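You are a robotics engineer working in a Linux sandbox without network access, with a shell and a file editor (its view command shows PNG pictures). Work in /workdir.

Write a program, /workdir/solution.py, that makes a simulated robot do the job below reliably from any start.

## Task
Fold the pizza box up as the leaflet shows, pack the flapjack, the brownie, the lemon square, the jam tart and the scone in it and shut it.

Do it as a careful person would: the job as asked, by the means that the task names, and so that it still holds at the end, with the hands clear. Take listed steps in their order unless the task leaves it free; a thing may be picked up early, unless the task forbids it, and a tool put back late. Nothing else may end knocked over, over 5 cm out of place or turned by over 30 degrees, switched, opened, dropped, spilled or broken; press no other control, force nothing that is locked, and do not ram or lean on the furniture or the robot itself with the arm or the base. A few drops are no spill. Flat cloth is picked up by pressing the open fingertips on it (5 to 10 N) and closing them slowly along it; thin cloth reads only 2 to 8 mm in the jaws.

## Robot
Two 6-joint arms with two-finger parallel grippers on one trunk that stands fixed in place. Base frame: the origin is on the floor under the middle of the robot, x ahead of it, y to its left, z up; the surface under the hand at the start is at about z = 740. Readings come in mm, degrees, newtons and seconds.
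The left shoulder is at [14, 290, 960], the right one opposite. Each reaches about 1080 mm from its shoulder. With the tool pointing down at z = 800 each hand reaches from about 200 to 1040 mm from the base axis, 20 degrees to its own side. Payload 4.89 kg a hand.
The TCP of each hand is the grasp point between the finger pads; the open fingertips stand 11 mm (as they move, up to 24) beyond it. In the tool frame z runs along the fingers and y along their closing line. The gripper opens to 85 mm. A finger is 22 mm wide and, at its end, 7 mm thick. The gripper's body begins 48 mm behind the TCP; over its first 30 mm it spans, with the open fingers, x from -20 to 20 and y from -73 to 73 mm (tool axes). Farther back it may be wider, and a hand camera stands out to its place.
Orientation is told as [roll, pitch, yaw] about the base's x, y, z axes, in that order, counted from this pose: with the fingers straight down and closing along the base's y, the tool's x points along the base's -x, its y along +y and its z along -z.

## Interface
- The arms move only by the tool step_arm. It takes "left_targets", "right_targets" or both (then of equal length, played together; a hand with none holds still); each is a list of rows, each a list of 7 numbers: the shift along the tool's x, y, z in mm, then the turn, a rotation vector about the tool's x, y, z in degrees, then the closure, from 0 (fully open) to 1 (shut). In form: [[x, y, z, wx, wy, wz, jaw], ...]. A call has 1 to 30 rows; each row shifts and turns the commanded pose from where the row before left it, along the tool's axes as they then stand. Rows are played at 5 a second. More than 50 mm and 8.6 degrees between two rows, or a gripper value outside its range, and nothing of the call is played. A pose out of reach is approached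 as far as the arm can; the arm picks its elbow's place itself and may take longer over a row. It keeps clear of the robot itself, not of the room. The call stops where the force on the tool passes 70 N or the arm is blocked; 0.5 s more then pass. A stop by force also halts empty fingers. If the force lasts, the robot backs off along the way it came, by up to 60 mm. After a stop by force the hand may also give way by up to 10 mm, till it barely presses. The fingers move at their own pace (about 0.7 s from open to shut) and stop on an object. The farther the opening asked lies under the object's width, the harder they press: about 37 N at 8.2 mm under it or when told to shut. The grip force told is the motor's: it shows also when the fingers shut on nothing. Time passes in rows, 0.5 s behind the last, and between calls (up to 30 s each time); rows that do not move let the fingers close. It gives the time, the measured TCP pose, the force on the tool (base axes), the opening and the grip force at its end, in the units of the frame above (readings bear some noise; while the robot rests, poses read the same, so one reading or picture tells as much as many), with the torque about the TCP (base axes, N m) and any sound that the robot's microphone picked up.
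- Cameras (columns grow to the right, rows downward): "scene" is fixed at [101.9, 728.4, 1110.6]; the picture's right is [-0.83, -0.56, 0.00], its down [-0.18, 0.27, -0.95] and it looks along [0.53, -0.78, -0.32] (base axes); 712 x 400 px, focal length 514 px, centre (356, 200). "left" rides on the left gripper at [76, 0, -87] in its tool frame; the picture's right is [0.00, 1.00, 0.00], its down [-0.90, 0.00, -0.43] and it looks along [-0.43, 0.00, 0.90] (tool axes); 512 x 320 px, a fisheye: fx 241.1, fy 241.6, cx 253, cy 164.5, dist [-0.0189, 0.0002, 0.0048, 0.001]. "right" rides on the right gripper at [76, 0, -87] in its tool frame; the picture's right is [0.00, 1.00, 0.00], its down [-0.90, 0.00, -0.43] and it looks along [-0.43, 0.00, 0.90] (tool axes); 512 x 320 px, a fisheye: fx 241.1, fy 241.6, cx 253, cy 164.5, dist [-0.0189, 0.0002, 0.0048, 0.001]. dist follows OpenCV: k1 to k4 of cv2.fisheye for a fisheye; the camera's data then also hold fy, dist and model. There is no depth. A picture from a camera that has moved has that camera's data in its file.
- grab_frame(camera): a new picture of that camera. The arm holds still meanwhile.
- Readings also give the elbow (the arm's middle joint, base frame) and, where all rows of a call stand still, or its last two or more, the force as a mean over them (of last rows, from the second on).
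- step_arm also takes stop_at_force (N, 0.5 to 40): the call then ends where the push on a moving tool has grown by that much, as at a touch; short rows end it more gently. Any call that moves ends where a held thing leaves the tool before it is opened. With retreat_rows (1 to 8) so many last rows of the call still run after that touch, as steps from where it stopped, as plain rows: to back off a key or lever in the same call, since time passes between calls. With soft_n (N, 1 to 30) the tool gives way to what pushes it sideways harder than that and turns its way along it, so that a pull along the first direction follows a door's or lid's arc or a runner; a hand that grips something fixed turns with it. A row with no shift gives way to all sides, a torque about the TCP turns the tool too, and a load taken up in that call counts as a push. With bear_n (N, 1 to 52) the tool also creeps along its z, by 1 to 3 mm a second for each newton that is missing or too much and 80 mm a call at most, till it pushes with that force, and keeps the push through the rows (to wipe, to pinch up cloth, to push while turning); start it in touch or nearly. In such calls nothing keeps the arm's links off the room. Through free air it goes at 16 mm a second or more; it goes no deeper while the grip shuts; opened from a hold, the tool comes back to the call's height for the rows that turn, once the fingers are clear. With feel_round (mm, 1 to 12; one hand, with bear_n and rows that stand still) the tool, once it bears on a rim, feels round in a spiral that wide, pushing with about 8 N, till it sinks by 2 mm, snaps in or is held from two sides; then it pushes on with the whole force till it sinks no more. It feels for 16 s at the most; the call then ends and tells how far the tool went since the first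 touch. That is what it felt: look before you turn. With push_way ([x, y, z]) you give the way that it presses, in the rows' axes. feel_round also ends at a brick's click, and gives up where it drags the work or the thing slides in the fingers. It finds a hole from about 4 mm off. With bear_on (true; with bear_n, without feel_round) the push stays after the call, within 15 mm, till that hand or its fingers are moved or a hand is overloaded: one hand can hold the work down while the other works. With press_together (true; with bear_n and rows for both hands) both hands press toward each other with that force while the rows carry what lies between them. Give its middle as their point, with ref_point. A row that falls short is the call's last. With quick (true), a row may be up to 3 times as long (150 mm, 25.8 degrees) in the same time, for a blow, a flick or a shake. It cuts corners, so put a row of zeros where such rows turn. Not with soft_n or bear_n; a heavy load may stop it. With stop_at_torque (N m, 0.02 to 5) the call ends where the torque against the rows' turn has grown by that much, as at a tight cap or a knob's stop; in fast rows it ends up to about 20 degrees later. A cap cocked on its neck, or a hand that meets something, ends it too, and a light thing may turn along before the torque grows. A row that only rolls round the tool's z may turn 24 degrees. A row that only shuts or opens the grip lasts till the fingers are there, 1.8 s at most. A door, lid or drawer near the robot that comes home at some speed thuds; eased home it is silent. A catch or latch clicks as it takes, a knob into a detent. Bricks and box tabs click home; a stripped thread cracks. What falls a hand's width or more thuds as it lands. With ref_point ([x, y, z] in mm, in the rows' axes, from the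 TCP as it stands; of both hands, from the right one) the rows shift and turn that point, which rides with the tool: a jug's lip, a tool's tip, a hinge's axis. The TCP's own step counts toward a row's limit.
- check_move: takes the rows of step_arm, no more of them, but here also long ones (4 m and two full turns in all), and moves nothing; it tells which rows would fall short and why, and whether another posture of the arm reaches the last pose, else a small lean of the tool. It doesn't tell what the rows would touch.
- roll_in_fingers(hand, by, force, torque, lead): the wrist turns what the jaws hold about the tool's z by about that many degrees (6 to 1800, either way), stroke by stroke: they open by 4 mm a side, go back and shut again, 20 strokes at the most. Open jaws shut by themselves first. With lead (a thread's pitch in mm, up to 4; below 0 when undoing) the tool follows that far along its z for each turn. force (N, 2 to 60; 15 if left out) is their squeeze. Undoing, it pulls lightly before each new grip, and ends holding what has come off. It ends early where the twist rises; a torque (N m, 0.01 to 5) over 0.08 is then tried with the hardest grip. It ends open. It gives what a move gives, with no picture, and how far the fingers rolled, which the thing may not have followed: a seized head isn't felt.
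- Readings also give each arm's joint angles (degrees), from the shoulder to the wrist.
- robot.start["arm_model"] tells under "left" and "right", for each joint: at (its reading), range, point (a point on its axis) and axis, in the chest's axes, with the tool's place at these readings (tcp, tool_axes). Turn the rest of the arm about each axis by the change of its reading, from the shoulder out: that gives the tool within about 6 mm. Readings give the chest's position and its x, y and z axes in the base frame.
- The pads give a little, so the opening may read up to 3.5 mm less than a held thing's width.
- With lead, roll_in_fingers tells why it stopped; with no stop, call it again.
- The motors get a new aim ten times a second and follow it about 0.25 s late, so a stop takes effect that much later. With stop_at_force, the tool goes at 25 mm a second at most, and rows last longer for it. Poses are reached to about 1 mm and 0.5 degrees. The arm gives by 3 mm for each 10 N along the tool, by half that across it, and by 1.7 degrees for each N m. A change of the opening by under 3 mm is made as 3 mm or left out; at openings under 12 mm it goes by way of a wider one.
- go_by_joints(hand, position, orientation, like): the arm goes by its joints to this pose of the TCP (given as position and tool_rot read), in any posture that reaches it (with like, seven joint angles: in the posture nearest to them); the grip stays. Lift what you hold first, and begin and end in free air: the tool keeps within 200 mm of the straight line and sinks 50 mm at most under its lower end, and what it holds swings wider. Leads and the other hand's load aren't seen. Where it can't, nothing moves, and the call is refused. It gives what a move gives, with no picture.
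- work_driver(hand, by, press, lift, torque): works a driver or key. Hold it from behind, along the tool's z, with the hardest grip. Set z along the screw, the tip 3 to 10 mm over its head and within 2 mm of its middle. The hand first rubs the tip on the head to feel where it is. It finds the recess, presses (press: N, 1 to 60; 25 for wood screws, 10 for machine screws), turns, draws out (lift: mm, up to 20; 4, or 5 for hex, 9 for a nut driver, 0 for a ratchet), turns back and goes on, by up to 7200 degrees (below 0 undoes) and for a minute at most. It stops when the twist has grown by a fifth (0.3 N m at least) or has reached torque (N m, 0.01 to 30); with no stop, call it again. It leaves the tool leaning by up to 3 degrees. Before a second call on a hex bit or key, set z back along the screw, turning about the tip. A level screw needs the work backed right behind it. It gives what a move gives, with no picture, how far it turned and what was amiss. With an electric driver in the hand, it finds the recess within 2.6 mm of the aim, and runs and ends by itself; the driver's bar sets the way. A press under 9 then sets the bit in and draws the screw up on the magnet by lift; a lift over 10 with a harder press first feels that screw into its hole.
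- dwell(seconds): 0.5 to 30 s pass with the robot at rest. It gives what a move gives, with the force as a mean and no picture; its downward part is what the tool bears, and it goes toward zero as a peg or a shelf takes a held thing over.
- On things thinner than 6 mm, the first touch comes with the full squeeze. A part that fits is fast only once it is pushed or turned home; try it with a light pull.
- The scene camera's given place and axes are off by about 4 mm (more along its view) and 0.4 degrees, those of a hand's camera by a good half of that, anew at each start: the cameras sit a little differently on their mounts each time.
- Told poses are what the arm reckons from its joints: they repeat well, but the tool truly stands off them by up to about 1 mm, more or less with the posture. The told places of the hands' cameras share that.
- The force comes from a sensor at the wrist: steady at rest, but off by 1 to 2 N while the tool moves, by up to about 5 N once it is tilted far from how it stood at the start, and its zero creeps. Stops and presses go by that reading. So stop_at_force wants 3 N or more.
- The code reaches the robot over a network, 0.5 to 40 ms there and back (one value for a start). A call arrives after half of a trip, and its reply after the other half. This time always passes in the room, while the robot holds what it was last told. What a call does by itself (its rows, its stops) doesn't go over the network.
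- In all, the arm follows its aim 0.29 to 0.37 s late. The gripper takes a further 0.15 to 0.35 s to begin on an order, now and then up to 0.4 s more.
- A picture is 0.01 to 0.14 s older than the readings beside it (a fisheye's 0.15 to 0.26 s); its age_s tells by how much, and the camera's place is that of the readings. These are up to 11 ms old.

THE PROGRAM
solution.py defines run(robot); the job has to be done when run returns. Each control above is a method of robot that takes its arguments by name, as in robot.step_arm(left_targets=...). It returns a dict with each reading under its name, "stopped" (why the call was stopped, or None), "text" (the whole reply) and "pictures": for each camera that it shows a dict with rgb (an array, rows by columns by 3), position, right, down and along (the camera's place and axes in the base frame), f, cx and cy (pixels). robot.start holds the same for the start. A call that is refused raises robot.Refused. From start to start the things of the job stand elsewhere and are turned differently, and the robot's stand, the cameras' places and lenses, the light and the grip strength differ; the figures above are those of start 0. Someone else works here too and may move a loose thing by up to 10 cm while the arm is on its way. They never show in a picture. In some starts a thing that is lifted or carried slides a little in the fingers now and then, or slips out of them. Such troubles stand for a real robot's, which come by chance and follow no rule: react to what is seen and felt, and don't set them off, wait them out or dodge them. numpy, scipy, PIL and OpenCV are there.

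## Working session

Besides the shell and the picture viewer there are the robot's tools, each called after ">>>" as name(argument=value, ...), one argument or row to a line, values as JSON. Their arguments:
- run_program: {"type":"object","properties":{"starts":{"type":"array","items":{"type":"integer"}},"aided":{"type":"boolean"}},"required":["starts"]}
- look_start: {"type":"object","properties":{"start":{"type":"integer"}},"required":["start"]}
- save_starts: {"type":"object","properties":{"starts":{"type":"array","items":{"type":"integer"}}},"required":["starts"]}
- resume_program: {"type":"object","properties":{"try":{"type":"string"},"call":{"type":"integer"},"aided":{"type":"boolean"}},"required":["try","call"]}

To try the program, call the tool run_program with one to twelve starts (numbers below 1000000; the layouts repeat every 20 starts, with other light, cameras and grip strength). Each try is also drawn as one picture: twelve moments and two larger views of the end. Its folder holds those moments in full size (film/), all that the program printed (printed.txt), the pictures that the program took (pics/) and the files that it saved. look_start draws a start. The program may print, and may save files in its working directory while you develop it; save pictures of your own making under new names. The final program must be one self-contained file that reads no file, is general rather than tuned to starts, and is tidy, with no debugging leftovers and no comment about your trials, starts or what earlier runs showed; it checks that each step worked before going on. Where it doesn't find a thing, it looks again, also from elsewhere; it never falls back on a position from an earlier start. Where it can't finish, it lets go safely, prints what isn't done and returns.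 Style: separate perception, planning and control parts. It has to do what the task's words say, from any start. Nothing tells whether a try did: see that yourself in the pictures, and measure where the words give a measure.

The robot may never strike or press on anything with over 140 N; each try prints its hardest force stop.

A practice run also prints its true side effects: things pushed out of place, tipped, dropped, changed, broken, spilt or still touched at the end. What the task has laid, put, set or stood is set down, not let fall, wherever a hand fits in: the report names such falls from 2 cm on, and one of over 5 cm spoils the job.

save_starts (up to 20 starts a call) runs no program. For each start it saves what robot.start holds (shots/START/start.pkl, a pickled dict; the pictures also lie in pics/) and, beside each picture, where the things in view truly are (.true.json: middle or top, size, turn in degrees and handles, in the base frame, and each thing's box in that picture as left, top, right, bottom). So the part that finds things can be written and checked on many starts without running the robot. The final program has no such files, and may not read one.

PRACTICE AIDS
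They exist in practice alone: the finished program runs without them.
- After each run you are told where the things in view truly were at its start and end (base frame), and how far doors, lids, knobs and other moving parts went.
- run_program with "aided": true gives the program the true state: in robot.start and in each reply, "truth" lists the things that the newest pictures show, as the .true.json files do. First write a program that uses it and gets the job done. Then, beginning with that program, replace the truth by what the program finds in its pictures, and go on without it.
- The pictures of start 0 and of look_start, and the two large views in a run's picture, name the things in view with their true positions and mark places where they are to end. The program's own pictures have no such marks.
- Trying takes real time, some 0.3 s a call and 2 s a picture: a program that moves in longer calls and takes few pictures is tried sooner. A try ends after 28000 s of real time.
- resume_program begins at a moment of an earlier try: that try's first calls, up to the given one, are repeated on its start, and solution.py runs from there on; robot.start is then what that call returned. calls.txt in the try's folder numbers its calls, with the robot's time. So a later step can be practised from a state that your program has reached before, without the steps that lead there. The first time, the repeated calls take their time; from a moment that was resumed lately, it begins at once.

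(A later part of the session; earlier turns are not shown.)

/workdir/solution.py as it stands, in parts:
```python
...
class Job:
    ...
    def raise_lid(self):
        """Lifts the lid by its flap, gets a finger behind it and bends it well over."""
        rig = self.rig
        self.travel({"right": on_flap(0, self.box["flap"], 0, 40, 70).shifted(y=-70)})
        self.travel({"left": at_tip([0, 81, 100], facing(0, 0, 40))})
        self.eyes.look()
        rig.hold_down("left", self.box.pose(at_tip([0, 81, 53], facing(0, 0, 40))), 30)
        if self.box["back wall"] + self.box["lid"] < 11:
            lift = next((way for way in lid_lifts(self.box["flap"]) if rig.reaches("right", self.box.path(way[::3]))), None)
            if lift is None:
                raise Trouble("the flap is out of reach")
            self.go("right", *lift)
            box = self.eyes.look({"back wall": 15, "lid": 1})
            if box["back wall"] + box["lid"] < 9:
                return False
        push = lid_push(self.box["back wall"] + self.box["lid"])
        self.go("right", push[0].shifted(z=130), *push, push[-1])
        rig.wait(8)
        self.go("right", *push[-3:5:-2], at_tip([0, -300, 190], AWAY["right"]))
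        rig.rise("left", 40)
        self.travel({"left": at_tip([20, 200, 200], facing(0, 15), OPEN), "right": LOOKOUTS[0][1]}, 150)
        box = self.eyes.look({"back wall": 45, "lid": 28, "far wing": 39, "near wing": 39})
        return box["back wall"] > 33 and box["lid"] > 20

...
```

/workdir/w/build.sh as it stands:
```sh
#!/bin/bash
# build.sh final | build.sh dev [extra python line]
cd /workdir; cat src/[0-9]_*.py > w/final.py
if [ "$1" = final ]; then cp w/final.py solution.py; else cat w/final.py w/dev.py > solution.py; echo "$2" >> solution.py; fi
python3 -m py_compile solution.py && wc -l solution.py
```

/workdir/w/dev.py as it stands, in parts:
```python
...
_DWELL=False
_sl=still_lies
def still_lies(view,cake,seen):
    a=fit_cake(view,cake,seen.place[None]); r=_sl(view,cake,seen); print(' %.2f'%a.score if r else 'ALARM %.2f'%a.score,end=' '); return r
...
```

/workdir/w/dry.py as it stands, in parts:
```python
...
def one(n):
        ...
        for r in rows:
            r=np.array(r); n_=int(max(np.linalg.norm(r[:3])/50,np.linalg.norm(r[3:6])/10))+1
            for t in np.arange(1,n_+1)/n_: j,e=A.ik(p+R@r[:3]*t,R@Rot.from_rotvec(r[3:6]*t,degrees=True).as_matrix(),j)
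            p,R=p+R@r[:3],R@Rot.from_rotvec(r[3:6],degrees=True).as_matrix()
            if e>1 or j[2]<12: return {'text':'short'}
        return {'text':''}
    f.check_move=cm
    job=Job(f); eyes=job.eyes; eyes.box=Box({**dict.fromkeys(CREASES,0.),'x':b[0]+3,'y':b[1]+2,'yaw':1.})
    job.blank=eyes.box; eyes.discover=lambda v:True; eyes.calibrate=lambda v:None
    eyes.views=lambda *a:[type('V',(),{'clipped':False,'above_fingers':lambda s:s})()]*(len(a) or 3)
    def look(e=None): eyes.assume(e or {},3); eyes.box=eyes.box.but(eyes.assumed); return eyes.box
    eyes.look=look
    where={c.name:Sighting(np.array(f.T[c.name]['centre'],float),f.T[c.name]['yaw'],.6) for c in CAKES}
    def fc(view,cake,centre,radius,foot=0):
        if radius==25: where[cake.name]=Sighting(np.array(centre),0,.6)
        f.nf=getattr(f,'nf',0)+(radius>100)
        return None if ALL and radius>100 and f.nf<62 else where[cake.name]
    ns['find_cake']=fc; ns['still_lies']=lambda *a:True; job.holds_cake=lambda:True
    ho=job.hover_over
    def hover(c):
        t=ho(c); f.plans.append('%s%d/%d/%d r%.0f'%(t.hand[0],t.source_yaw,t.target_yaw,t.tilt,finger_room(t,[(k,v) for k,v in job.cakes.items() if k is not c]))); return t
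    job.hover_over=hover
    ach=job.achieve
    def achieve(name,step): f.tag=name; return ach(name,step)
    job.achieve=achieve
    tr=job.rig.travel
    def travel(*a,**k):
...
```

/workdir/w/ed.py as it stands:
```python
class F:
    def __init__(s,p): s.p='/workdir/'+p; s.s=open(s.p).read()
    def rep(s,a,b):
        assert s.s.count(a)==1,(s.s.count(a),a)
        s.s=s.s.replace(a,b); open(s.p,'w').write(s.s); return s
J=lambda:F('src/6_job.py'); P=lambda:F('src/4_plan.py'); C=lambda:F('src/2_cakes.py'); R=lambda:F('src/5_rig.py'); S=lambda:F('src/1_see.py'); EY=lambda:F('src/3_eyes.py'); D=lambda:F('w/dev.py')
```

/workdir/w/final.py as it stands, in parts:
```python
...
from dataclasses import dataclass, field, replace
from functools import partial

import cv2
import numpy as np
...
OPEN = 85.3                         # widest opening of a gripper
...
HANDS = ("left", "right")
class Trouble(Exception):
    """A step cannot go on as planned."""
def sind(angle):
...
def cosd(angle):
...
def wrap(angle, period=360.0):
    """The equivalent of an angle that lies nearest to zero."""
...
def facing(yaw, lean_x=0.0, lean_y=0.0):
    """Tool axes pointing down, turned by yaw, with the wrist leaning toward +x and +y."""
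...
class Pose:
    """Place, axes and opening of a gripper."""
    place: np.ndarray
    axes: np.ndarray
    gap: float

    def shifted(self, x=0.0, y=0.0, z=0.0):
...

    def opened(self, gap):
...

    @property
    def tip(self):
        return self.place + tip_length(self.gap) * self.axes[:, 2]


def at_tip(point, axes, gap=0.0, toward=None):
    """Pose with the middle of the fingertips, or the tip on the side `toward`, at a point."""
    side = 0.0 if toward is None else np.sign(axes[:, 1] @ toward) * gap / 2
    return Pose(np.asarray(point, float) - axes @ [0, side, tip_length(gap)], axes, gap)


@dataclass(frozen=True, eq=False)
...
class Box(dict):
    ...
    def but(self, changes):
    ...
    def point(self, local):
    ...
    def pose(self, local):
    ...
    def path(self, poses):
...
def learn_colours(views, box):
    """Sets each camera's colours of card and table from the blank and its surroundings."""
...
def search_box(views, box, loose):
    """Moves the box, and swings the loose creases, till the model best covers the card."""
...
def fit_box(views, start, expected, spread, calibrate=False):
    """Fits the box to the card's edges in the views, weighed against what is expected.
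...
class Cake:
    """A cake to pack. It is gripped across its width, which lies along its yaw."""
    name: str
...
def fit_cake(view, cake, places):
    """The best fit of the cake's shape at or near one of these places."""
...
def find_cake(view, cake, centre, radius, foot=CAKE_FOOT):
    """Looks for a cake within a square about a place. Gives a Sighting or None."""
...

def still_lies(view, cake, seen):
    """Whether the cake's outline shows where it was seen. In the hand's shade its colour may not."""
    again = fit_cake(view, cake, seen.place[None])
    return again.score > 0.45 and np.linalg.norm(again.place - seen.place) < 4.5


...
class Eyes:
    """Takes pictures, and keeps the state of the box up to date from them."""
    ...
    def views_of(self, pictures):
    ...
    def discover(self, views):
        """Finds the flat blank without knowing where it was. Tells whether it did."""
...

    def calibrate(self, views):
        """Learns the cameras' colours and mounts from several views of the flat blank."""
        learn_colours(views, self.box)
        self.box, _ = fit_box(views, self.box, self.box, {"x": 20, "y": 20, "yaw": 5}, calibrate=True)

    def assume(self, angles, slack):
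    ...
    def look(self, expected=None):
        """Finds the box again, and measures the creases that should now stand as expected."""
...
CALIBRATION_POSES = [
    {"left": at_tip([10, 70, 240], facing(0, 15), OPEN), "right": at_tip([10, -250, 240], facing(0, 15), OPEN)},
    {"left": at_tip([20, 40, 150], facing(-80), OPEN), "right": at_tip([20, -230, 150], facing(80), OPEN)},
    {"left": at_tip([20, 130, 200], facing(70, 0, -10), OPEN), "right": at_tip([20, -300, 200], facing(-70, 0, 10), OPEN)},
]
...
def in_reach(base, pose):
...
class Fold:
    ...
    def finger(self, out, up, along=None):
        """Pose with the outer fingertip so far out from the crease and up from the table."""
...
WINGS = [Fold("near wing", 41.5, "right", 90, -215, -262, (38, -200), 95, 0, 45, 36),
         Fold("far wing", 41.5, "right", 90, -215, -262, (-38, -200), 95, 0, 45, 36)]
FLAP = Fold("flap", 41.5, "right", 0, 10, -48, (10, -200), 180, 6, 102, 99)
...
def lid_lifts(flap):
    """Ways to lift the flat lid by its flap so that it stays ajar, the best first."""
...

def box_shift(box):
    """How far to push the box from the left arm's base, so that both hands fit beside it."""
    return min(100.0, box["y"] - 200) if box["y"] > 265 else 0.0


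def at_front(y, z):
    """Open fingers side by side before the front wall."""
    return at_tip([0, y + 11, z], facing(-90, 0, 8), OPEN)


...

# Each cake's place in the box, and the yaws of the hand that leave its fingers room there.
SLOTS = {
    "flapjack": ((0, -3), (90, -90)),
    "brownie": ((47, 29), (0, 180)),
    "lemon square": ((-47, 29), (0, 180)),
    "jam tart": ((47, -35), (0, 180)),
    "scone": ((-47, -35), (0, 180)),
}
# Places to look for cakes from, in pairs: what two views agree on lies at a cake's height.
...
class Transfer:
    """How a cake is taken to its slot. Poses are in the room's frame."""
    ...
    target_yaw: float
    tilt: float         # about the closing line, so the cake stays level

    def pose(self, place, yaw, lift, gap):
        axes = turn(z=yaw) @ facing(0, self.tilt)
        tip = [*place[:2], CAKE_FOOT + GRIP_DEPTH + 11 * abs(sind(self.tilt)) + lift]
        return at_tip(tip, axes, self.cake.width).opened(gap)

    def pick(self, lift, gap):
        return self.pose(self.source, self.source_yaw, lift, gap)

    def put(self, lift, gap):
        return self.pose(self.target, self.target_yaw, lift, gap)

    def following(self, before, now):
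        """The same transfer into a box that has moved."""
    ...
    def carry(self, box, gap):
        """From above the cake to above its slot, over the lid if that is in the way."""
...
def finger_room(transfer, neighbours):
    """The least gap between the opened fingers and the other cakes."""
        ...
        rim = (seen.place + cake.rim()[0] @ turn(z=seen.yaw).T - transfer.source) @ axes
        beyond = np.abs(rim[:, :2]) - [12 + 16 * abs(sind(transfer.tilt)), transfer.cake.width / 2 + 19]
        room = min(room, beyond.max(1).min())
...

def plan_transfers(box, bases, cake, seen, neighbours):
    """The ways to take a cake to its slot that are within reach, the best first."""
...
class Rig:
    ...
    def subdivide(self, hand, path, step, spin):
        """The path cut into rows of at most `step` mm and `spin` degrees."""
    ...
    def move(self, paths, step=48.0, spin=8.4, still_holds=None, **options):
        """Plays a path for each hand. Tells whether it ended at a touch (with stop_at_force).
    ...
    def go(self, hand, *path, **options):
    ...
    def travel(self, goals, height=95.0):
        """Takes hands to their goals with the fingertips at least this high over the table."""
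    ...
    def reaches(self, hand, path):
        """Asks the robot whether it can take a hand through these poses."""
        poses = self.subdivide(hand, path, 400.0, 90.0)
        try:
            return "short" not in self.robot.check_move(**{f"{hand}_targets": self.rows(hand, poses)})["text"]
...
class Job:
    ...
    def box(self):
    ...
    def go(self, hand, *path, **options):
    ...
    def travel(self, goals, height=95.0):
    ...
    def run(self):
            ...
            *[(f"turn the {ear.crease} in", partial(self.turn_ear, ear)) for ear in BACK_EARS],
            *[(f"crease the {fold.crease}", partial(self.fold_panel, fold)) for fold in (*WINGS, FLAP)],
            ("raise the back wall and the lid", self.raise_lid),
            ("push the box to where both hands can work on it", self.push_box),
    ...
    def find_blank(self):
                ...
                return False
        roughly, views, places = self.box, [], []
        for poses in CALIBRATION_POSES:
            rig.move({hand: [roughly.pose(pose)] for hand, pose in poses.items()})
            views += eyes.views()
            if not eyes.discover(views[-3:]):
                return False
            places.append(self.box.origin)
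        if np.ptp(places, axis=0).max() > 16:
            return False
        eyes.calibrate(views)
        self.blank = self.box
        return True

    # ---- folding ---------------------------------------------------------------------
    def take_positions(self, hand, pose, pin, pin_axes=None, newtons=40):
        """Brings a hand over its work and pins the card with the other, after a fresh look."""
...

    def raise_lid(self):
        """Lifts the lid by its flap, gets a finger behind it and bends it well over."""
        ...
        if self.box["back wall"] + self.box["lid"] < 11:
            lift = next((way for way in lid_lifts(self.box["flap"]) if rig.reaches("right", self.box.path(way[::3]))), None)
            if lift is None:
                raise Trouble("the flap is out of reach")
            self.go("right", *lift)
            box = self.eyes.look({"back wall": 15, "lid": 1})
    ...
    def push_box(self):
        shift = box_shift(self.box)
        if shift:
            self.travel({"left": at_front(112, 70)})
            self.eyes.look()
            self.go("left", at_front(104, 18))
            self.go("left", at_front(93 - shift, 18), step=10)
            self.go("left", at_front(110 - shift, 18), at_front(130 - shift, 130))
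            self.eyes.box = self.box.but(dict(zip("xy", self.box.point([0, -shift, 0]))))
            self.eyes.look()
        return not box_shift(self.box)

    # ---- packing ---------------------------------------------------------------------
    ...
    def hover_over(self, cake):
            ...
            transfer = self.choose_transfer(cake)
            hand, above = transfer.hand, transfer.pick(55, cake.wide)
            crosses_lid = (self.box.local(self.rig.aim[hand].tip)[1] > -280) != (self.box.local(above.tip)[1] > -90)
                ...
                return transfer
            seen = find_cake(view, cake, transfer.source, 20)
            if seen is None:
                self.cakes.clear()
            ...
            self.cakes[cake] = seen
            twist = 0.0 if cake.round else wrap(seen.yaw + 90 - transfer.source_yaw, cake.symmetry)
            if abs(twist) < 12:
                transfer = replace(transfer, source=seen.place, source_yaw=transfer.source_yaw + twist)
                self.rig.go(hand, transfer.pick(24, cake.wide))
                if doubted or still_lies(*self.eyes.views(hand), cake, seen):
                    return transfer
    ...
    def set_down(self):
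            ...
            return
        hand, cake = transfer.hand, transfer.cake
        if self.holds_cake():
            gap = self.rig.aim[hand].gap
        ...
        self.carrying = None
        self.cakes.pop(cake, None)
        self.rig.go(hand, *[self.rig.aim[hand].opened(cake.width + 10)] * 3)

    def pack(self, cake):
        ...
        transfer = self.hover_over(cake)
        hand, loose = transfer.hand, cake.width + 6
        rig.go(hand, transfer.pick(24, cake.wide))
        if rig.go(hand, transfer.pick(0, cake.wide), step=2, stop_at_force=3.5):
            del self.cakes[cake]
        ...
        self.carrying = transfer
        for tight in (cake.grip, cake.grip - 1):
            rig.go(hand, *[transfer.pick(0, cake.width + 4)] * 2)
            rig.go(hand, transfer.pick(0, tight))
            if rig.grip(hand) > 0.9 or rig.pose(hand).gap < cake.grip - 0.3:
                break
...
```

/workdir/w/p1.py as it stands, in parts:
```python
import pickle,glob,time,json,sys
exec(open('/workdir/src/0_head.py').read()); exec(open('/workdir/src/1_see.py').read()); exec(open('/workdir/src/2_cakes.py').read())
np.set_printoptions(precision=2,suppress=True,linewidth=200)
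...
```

```bash
cd /workdir/w; cp -r ../src src_070; python3 - <<'E'
from ed import *
# A calibration
EY().rep('''    def calibrate(self, views):
        """Learns the cameras' colours and mounts from several views of the flat blank."""
        learn_colours(views, self.box)
        self.box, _ = fit_box(views, self.box, self.box, {"x": 20, "y": 20, "yaw": 5}, calibrate=True)
''','''    def calibrate(self, rounds):
        """Learns the cameras' colours and mounts from several rounds of views of the flat blank.

        Tells whether the blank lay in the same place in all of them.
        """
        for camera in self.cameras.values():
            camera.mount = np.zeros(6)
        if not (self.discover([view for view in rounds[0] if view.name in HANDS]) or self.discover(rounds[0])):
            return False
        views = [view for views in rounds for view in views]
        learn_colours(views, self.box)
        self.box, _ = fit_box(views, self.box, self.box, {"x": 20, "y": 20, "yaw": 5}, calibrate=True)
        return all(np.linalg.norm(search_box(views, self.box, []).origin - self.box.origin) < 15 for views in rounds)
''')
J().rep('''        roughly, views, places = self.box, [], []
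        for poses in CALIBRATION_POSES:
            rig.move({hand: [roughly.pose(pose)] for hand, pose in poses.items()})
            views += eyes.views()
            if not eyes.discover(views[-3:]):
                return False
            places.append(self.box.origin)
        if np.ptp(places, axis=0).max() > 16:
            return False
        eyes.calibrate(views)
        self.blank = self.box
        return True
''','''        rounds = []
        for poses in CALIBRATION_POSES:
            rig.move({hand: [self.box.pose(pose)] for hand, pose in poses.items()})
            rounds.append(eyes.views())
        found = eyes.calibrate(rounds)
        self.blank = self.box
        return found
''')
# B flap room, slide
J().rep('''            *[(f"crease the {fold.crease}", partial(self.fold_panel, fold)) for fold in (*WINGS, FLAP)],
''','''            *[(f"crease the {fold.crease}", partial(self.fold_panel, fold)) for fold in WINGS],
            ("make room for a finger before the flap", self.free_flap),
            ("crease the flap", partial(self.fold_panel, FLAP)),
''')
J().rep('''    def raise_lid(self):''','''    def free_flap(self):
        """Feels for the table beyond the flap's edge. Where the tray lies there, the box moves off."""
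        above, over, down = (FLAP.finger(FLAP.width + 11, up) for up in (80, 30, 0.5))
        for _ in range(2):
            self.take_positions(FLAP.hand, above, FLAP.pin)
            self.go(FLAP.hand, over)
            touched = self.go(FLAP.hand, down, step=2.5, stop_at_force=5)
            self.go(FLAP.hand, above)
            if not touched:
                return True
            self.slide_box(28)
        return False

    def slide_box(self, shift):
        """Slides the box along its y axis by its front wall."""
        side, way = -np.sign(shift), abs(shift)
        self.travel({"left": at_front(side, 19, 70)})
        self.eyes.look()
        self.go("left", at_front(side, 11, 18))
        self.go("left", at_front(side, -way, 18), step=10)
        self.go("left", at_front(side, 17 - way, 18), at_front(side, 37 - way, 130))
        self.eyes.box = self.box.but(dict(zip("xy", self.box.point([0, shift, 0]))))
        self.eyes.look()

    def raise_lid(self):''')
J().rep('''        shift = box_shift(self.box)
        if shift:
            self.travel({"left": at_front(112, 70)})
            self.eyes.look()
            self.go("left", at_front(104, 18))
            self.go("left", at_front(93 - shift, 18), step=10)
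            self.go("left", at_front(110 - shift, 18), at_front(130 - shift, 130))
            self.eyes.box = self.box.but(dict(zip("xy", self.box.point([0, -shift, 0]))))
            self.eyes.look()
        return not box_shift(self.box)
''','''        if box_shift(self.box, self.blank):
            self.slide_box(box_shift(self.box, self.blank))
        return not box_shift(self.box, self.blank)
''')
P().rep('''def box_shift(box):
    """How far to push the box from the left arm's base, so that both hands fit beside it."""
    return min(100.0, box["y"] - 200) if box["y"] > 265 else 0.0


def at_front(y, z):
    """Open fingers side by side before the front wall."""
    return at_tip([0, y + 11, z], facing(-90, 0, 8), OPEN)
''','''def box_shift(box, blank):
    """The slide that takes the box from the left arm's base, so that both hands fit beside it.

    It stays within the room that the blank's lid has left.
    """
    shift = max(200.0, blank["y"] - 100) - box["y"]
    return shift if box["y"] > 265 and shift < -25 else 0.0


def at_front(side, clear, z):
    """Open fingers side by side, so far clear of the front wall's outside (+1) or inside (-1)."""
    return at_tip([0, 88 + side * (16 + clear), z], facing(-90, 0, 8 * side), OPEN)
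''')
# C reach margin
R().rep('''        """Asks the robot whether it can take a hand through these poses."""
        poses = self.subdivide(hand, path, 400.0, 90.0)
''','''        """Asks the robot whether it can take a hand through these poses, with a little to spare."""
        outward = [pose.place[:2] - self.bases[hand][:2] for pose in path]
        farther = [pose.shifted(*(8 * way / np.linalg.norm(way))) for pose, way in zip(path, outward)]
        poses = self.subdivide(hand, farther, 400.0, 90.0)
''')
J().rep('''            lift = next((way for way in lid_lifts(self.box["flap"]) if rig.reaches("right", self.box.path(way[::3]))), None)
            if lift is None:
                raise Trouble("the flap is out of reach")
''','''            for lift in lid_lifts(self.box["flap"]):
                if rig.reaches("right", self.box.path(lift[::3])):
                    break
''')
# D lengthwise grip
C().rep('''    """A cake to pack. It is gripped across its width, which lies along its yaw."""''','''    """A cake to pack. Its width lies along its yaw."""''')
C().rep('''    @property
    def grip(self):
        """The opening that holds it and leaves no dent."""
        return 0.93 * self.width

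    @property
    def wide(self):
        """The opening with which the fingers come down round it."""
        return self.width + 13

''','')
P().rep('''    tilt: float         # about the closing line, so the cake stays level

''','''    tilt: float         # about the closing line, so the cake stays level
    span: float         # the cake's size between the fingers
    play: float = 6.5   # how far each finger stays off it on the way down

    @property
    def grip(self):
        """The opening that holds the cake and leaves no dent."""
        return self.span - 0.07 * self.cake.width

    @property
    def wide(self):
        return self.span + 2 * self.play

''')
P().rep("return at_tip(tip, axes, self.cake.width).opened(gap)","return at_tip(tip, axes, self.span).opened(gap)")
P().rep("transfer.cake.width / 2 + 19]","transfer.wide / 2 + 13]")
s=P().s; i=s.index('def plan_transfers')
P().rep(s[i:],'''def grips(cake, seen):
    """The hand's yaws for taking a cake, and for each whether it is held by its longer size."""
    for angle in range(0, 360, 15 if cake.round else 90):
        yaw = wrap(seen.yaw + 90 + angle)
        if abs(yaw) <= 125:
            yield yaw, angle % cake.symmetry != 0


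def plan_transfers(box, bases, cake, seen, neighbours):
    """The ways to take a cake to its slot that are within reach, the best first."""
    slot, slot_yaw = SLOTS[cake.name]
    target = box.point([*slot, 0])
    ranked = []
    for hand, tilt, (source_yaw, lengthwise), half_turn in product(
            HANDS, (0, 10, -10, 18, -18, 25), grips(cake, seen), (0, 180)):
        yaw = (slot_yaw + 90 * lengthwise + half_turn + 90) % 360 - 90
        yaw *= 1 if hand == "right" else -1
        transfer = Transfer(cake, hand, seen.place, source_yaw, target, box["yaw"] + yaw, tilt,
                            cake.length if lengthwise else cake.width)
        leans_to_lid = tilt * sind(yaw) < -11
        leans_to_wall = tilt * cosd(yaw) * np.sign(slot[0]) > 11
        poses = [transfer.pick(0, OPEN), *transfer.carry(box, OPEN), transfer.put(0, OPEN)]
        if not (leans_to_lid or leans_to_wall) and all(in_reach(bases[hand], pose) for pose in poses):
            cramped = max(0.0, 4 - finger_room(transfer, neighbours))
            cost = (200 * (hand == "left") + 25 * cramped + 60 * lengthwise + 4 * abs(tilt)
                    + 0.3 * abs(source_yaw) + 0.3 * abs(transfer.target_yaw - source_yaw))
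            ranked.append((cost, replace(transfer, play=transfer.play - np.clip(cramped - 1.5, 0, 2.5))))
    return [transfer for _, transfer in sorted(ranked, key=lambda entry: entry[0])]

''')
P().rep('''# Each cake's place in the box, and the yaws of the hand that leave its fingers room there.
SLOTS = {
    "flapjack": ((0, -3), (90, -90)),
    "brownie": ((47, 29), (0, 180)),
    "lemon square": ((-47, 29), (0, 180)),
    "jam tart": ((47, -35), (0, 180)),
    "scone": ((-47, -35), (0, 180)),
}''','''# Each cake's place in the box, and the yaw of the hand that leaves its fingers room there.
SLOTS = {
    "flapjack": ((0, -3), 90),
    "brownie": ((47, 29), 0),
    "lemon square": ((-47, 29), 0),
    "jam tart": ((47, -35), 0),
    "scone": ((-47, -35), 0),
}''')
F('src/0_head.py').rep("from functools import partial\n","from functools import partial\nfrom itertools import product\n")
# E refind
C().rep('''def still_lies(view, cake, seen):
    """Whether the cake's outline shows where it was seen. In the hand's shade its colour may not."""
    again = fit_cake(view, cake, seen.place[None])
    return again.score > 0.45 and np.linalg.norm(again.place - seen.place) < 4.5
''','''def find_again(view, cake, seen):
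    """The cake's outline where it was seen, or None. In shade or glare its colour may not show."""
    again = fit_cake(view, cake, seen.place[None])
    return again if again.score > 0.45 and np.linalg.norm(again.place - seen.place) < 4.5 else None
''')
J().rep('''            hand, above = transfer.hand, transfer.pick(55, cake.wide)''','''            hand, above, before = transfer.hand, transfer.pick(55, transfer.wide), self.cakes[cake]''')
J().rep('''            seen = find_cake(view, cake, transfer.source, 20)
''','''            seen = find_cake(view, cake, before.place, 20) or find_again(view, cake, before)
''')
J().rep('''            twist = 0.0 if cake.round else wrap(seen.yaw + 90 - transfer.source_yaw, cake.symmetry)
''','''            twist = wrap(seen.yaw - before.yaw, cake.symmetry)
''')
J().rep('''transfer.pick(24, cake.wide))
                if doubted or still_lies(''','''transfer.pick(24, transfer.wide))
                if doubted or find_again(''')
J().rep('''        hand, cake = transfer.hand, transfer.cake
''','''        hand = transfer.hand
''')
J().rep('''        self.cakes.pop(cake, None)
        self.rig.go(hand, *[self.rig.aim[hand].opened(cake.width + 10)] * 3)''','''        self.cakes.pop(transfer.cake, None)
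        self.rig.go(hand, *[self.rig.aim[hand].opened(transfer.wide)] * 3)''')
J().rep('''        hand, loose = transfer.hand, cake.width + 6
        rig.go(hand, transfer.pick(24, cake.wide))
        if rig.go(hand, transfer.pick(0, cake.wide), step=2, stop_at_force=3.5):''','''        hand, loose = transfer.hand, transfer.span + 6
        rig.go(hand, transfer.pick(24, transfer.wide))
        if rig.go(hand, transfer.pick(0, transfer.wide), step=2, stop_at_force=3.5):''')
J().rep('''        for tight in (cake.grip, cake.grip - 1):
            rig.go(hand, *[transfer.pick(0, cake.width + 4)] * 2)''','''        for tight in (transfer.grip, transfer.grip - 1):
            rig.go(hand, *[transfer.pick(0, transfer.span + 4)] * 2)''')
J().rep("rig.pose(hand).gap < cake.grip - 0.3","rig.pose(hand).gap < transfer.grip - 0.3")
D().rep('''_sl=still_lies
def still_lies(view,cake,seen):''','''_sl=find_again
def find_again(view,cake,seen):''')
F('w/dry.py').rep("ns['still_lies']=lambda *a:True","ns['find_again']=lambda v,c,s:s").rep("eyes.calibrate=lambda v:None","eyes.calibrate=lambda v:True")
F('w/dry.py').rep("    ho=job.hover_over","    if os.environ.get('SLIDE'):\n        ff=job.free_flap; job.free_flap=lambda:(ff(),job.slide_box(28),ff())\n    ho=job.hover_over").rep("'%s%d/%d/%d r%.0f'%(t.hand[0],","'%s%d/%d/%d r%.0f'%(t.hand[0]+'*'*(t.span!=c.width),")
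E
grep -n "cake.wide\|cake.grip\|still_lies" ../src/*.py; ./build.sh dev; cat > fb.py <<'E'
import sys,glob,json,numpy as np,cv2,re
from multiprocessing import Pool
exec(open('final.py').read())
np.set_printoptions(precision=1,suppress=True,linewidth=200)
def load(f):
    j=json.load(open(f[:-3]+'json')); j['rgb']=cv2.imread(f)[...,::-1].copy(); return j
def one(d):
    fs=sorted(glob.glob(d+'/pics/*.png'))[3:15]; e=Eyes(None); n=int(d.split('start')[1])%20
    T={t['name']:t for f in glob.glob(f'/workdir/shots/{n}/pics/*.true.json') for t in json.load(open(f))['things']}
    R=[e.views_of({f.split('_')[-1][:-4]:load(f) for f in fs[i:i+3]}) for i in range(0,12,3)]
    a=e.discover(R[0]); r0=e.box.origin; ok=e.calibrate(R[1:]); t=T['pizza box']['centre']
    return '%s %s %s rough %s final %s yaw %.1f %s scene %s'%(d[-12:],a,ok,(r0-t)[:2],(e.box.origin-t)[:2],e.box['yaw'],[round(np.linalg.norm(search_box(v,e.box,[]).origin-e.box.origin)) for v in R[1:]],e.cameras['scene'].mount)
print(*Pool(2).map(one,[d for p in sys.argv[1:] for d in sorted(glob.glob('/workdir/runs/%s*'%p))]),sep='\n')
E
OMP_NUM_THREADS=1 python3 fb.py 066 068 070
```

```text
1705 solution.py
066_start101 True True rough [-1.9 -1.8] final [ 0.3 -1. ] yaw 0.1 [0, 0, 0] scene [ 1.2 -2.6 -4.7 -0.6  0.1  0.2]
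066_start114 True True rough [-1.5 -3.8] final [0.7 1.1] yaw -0.1 [0, 0, 0] scene [-7.4 -0.6  5.  -0.5  0.2  0.2]
066_start118 True True rough [-2.3 -1. ] final [-1.  -0.9] yaw -0.1 [0, 0, 0] scene [-4.8 -4.7 -2.7 -0.1 -0.2  0.1]
068_start100 True True rough [ 0.6 -1.6] final [0.5 1.3] yaw 0.1 [0, 0, 0] scene [-3.5 -1.7 -0.3 -0.2  0.   0.4]
068_start103 True True rough [-5.2 24. ] final [-0.3  0.9] yaw -0.1 [0, 0, 0] scene [-3.7 -0.6 -4.1 -0.6  0.2  0.1]
068_start104 True True rough [-1.8  2.4] final [0.3 0.9] yaw 0.0 [0, 0, 0] scene [-1.1  1.2  5.1 -0.4 -0.2 -0.1]
068_start109 True True rough [-0.4  0.3] final [1.1 0.5] yaw 0.1 [0, 0, 0] scene [ 5.2 -4.9 -9.  -0.7  0.3 -0.4]
068_start110 True True rough [ 0.6 -4.5] final [-0.5  0.7] yaw -0.1 [0, 0, 0] scene [-4.5 -1.3  4.5 -0.4  0.2 -0.5]
068_start117 True True rough [ 1.1 -2.4] final [0.4 0. ] yaw 0.1 [0, 0, 0] scene [ 0.7  2.6  7.1 -0.3 -0.  -0.2]
070_start102 True True rough [  6.7 -16.7] final [-2.4  0.3] yaw -0.1 [0, 0, 0] scene [ 0.4  2.5 -8.3 -0.7  0.4  0.1]
070_start103 True True rough [-5.2 24. ] final [-0.4  1. ] yaw -0.1 [0, 0, 0] scene [-3.8 -0.6 -4.2 -0.6  0.2  0.1]
070_start105 True True rough [-2.9 -0.7] final [ 0.4 -0.9] yaw 0.0 [0, 0, 0] scene [-1.8 -4.6  4.1 -0.4 -0.2 -0.2]
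070_start110 True True rough [ 0.6 -4.5] final [-0.5  0.8] yaw -0.1 [0, 0, 0] scene [-4.6 -1.3  4.5 -0.4  0.2 -0.5]
070_start112 True True rough [-0.3 -2. ] final [0.7 0.3] yaw 0.0 [0, 0, 0] scene [-3.3  1.3 -6.2 -0.5  0.2 -0.2]
070_start116 True True rough [2.6 0.1] final [2.1 1.4] yaw 0.0 [0, 0, 0] scene [-1.2 -1.6  8.1 -0.2 -0.   0.1]
```

```bash
cd /workdir/w; SLIDE=1 OMP_NUM_THREADS=1 timeout 570 python3 dry.py 2>&1 | grep -v '^$' | cut -c1-220
```

```text
0 519 r26/91/0 r7 r32/1/0 r17 r38/1/0 r16 r-1/1/0 r35 r5/1/0 rinf 
1 525 r-45/-89/0 r8 r-39/1/0 r17 r-33/1/0 r15 r3/1/0 r6 r-6/1/0 rinf 
2 525 r-30/-89/0 r8 r-24/1/0 r17 r-18/1/0 r16 r3/1/0 r4 r-6/1/0 rinf 
9 526 r39/91/0 r8 r45/1/0 r17 r-39/1/0 r17 r-3/1/0 r36 r3/1/10 rinf 
10 522 r73/91/0 r8 r-11/1/0 r17 r-5/1/10 r13 r1/1/0 r24 r-8/1/10 rinf 
11 528 r86/91/0 r8 r2/1/10 r13 r8/1/0 r15 r-1/1/0 r12 r5/1/0 rinf 
12 526 r-2/-89/0 r7 r4/1/0 r18 r10/1/0 r15 r1/1/0 r20 r7/1/0 rinf 
13 528 r-85/-89/0 r7 r11/1/0 r16 r17/1/0 r15 r-7/1/0 r5 r-1/1/0 rinf 
14 519 r21/91/0 r7 r27/1/0 r17 r33/1/0 r16 r-6/1/0 r35 r0/1/0 rinf 
18 524 r-7/-89/0 r7 r-1/1/0 r18 r5/1/0 r15 r-4/1/0 r20 r2/1/0 rinf 
19 525 r-22/-89/0 r7 r-16/1/0 r18 r-10/1/0 r15 r-4/1/0 r8 r2/1/0 rinf 
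3 527 r75/91/0 r8 r-9/1/0 r16 r-3/1/0 r15 r3/1/0 r25 r-6/1/0 rinf 
4 522 r-89/-89/0 r7 r7/1/0 r16 r13/1/0 r16 r4/1/0 r11 r-5/1/0 rinf 
5 527 r44/91/0 r7 r-40/1/0 r15 r-34/1/0 r16 r2/1/0 r36 r-7/1/0 rinf 
6 527 r-88/-89/0 r7 r8/1/0 r15 r14/1/0 r15 r5/1/0 r11 r-4/1/0 rinf 
7 519 r-14/-89/0 r8 r-8/1/0 r17 r-2/1/0 r16 r4/1/0 r8 r-5/1/0 rinf 
8 518 r24/91/0 r8 r30/1/0 r16 r36/1/0 r16 r-3/1/0 r35 r3/1/0 rinf 
15 522 r80/91/0 r8 r-4/1/0 r16 r2/1/0 r16 r-7/1/0 r12 r-1/1/0 rinf 
16 529 r88/91/0 r7 r4/1/0 r16 r10/1/0 r17 r1/1/0 r12 r7/1/0 rinf 
17 529 r-78/-89/0 r8 r18/1/0 r17 r24/1/0 r16 r0/1/0 r5 r6/1/0 rinf 
fold the far side up | arms 29 link-1/link1  L[75  3 37] R[-26 -29  14] s1
fold the near side up | arms 20 link-1/link-1  L[27 31 15] R[-69   1  37] s9
turn the far front ear in | arms 23 link-1/palm T L[27 31 99] R[-57 -17 103] s0
crease the inner wall | arms 23 palm/link1  L[ 2 73 21] R[  4 -28  14] s1
lift the front wall | arms 38 palm/palm  L[ 1 93 86] R[  4 -28  14] s0
roll the front wall over and latch it | arms 21 body/link-1  L[-20  88  36] R[58 72 87] s18
turn the far back ear in | card -1 llink1[ 3. 25. 18.] s7
turn the near back ear in | card -1 llink1[ 3. 25. 18.] s7
crease the near wing | arms 22 palm/palm  L[  44 -184   15] R[ -56 -214   32] s1 | card -1 llink1[ 3. 25. 18.] s7
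crease the far wing | arms 22 palm/palm  L[ -32 -185   15] R[  69 -212   32] s0
make room for a finger before the flap | arms 33 pad-1/link1 T L[  15 -169  113] R[  19 -322   94] s4
crease the flap | arms 18 palm/palm  L[  16 -156   15] R[ -41 -212   17] s9
raise the back wall and the lid | arms 11 upper/w2  L[  1 126  64] R[  -6 -157  192] s1
pack the flapjack | leaflet 2 palm s12
tuck the wings in | card -8 rlink1[-69. -98. 156.] s17
press the lid shut | card -0 lpad1[  4. -54. 118.] s9
```

```bash
cd /workdir/w; python3 - <<'E'
from ed import *
J().rep('''.shifted(y=-70)})
        self.travel({"left": at_tip([0, 81, 100]''','''.shifted(y=-70)})
        if self.box["y"] > self.blank["y"] + 20:
            self.slide_box(self.blank["y"] - self.box["y"])
        self.travel({"left": at_tip([0, 81, 100]''')
E
./build.sh dev "_g0=grips
def grips(cake,seen):
    a=list(_g0(cake,seen)); return ([g for g in a if g[1]] if _S.start['left_position'] and _FORCE() else 0) or a
_FORCE=lambda: _S.T['pizza box']['centre'][0]>480 and abs(_S.T['cake tray']['centre'][0]-507)<20"; SLIDE=1 OMP_NUM_THREADS=1 timeout 570 python3 dry.py 1 5 9 17 2>&1 | grep -v '^$' | grep "raise\|room"| cut -c1-220; tail -5 ../solution.py
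```

```text
1710 solution.py
make room for a finger before the flap | arms 33 pad-1/link1 T L[  15 -169  113] R[  19 -322   94] s17
raise the back wall and the lid | arms 22 upper/w2  L[ 1 98 64] R[  -6 -185  192] s1
Job.press_tabs=_dpt
_g0=grips
def grips(cake,seen):
    a=list(_g0(cake,seen)); return ([g for g in a if g[1]] if _S.start['left_position'] and _FORCE() else 0) or a
_FORCE=lambda: _S.T['pizza box']['centre'][0]>480 and abs(_S.T['cake tray']['centre'][0]-507)<20
```

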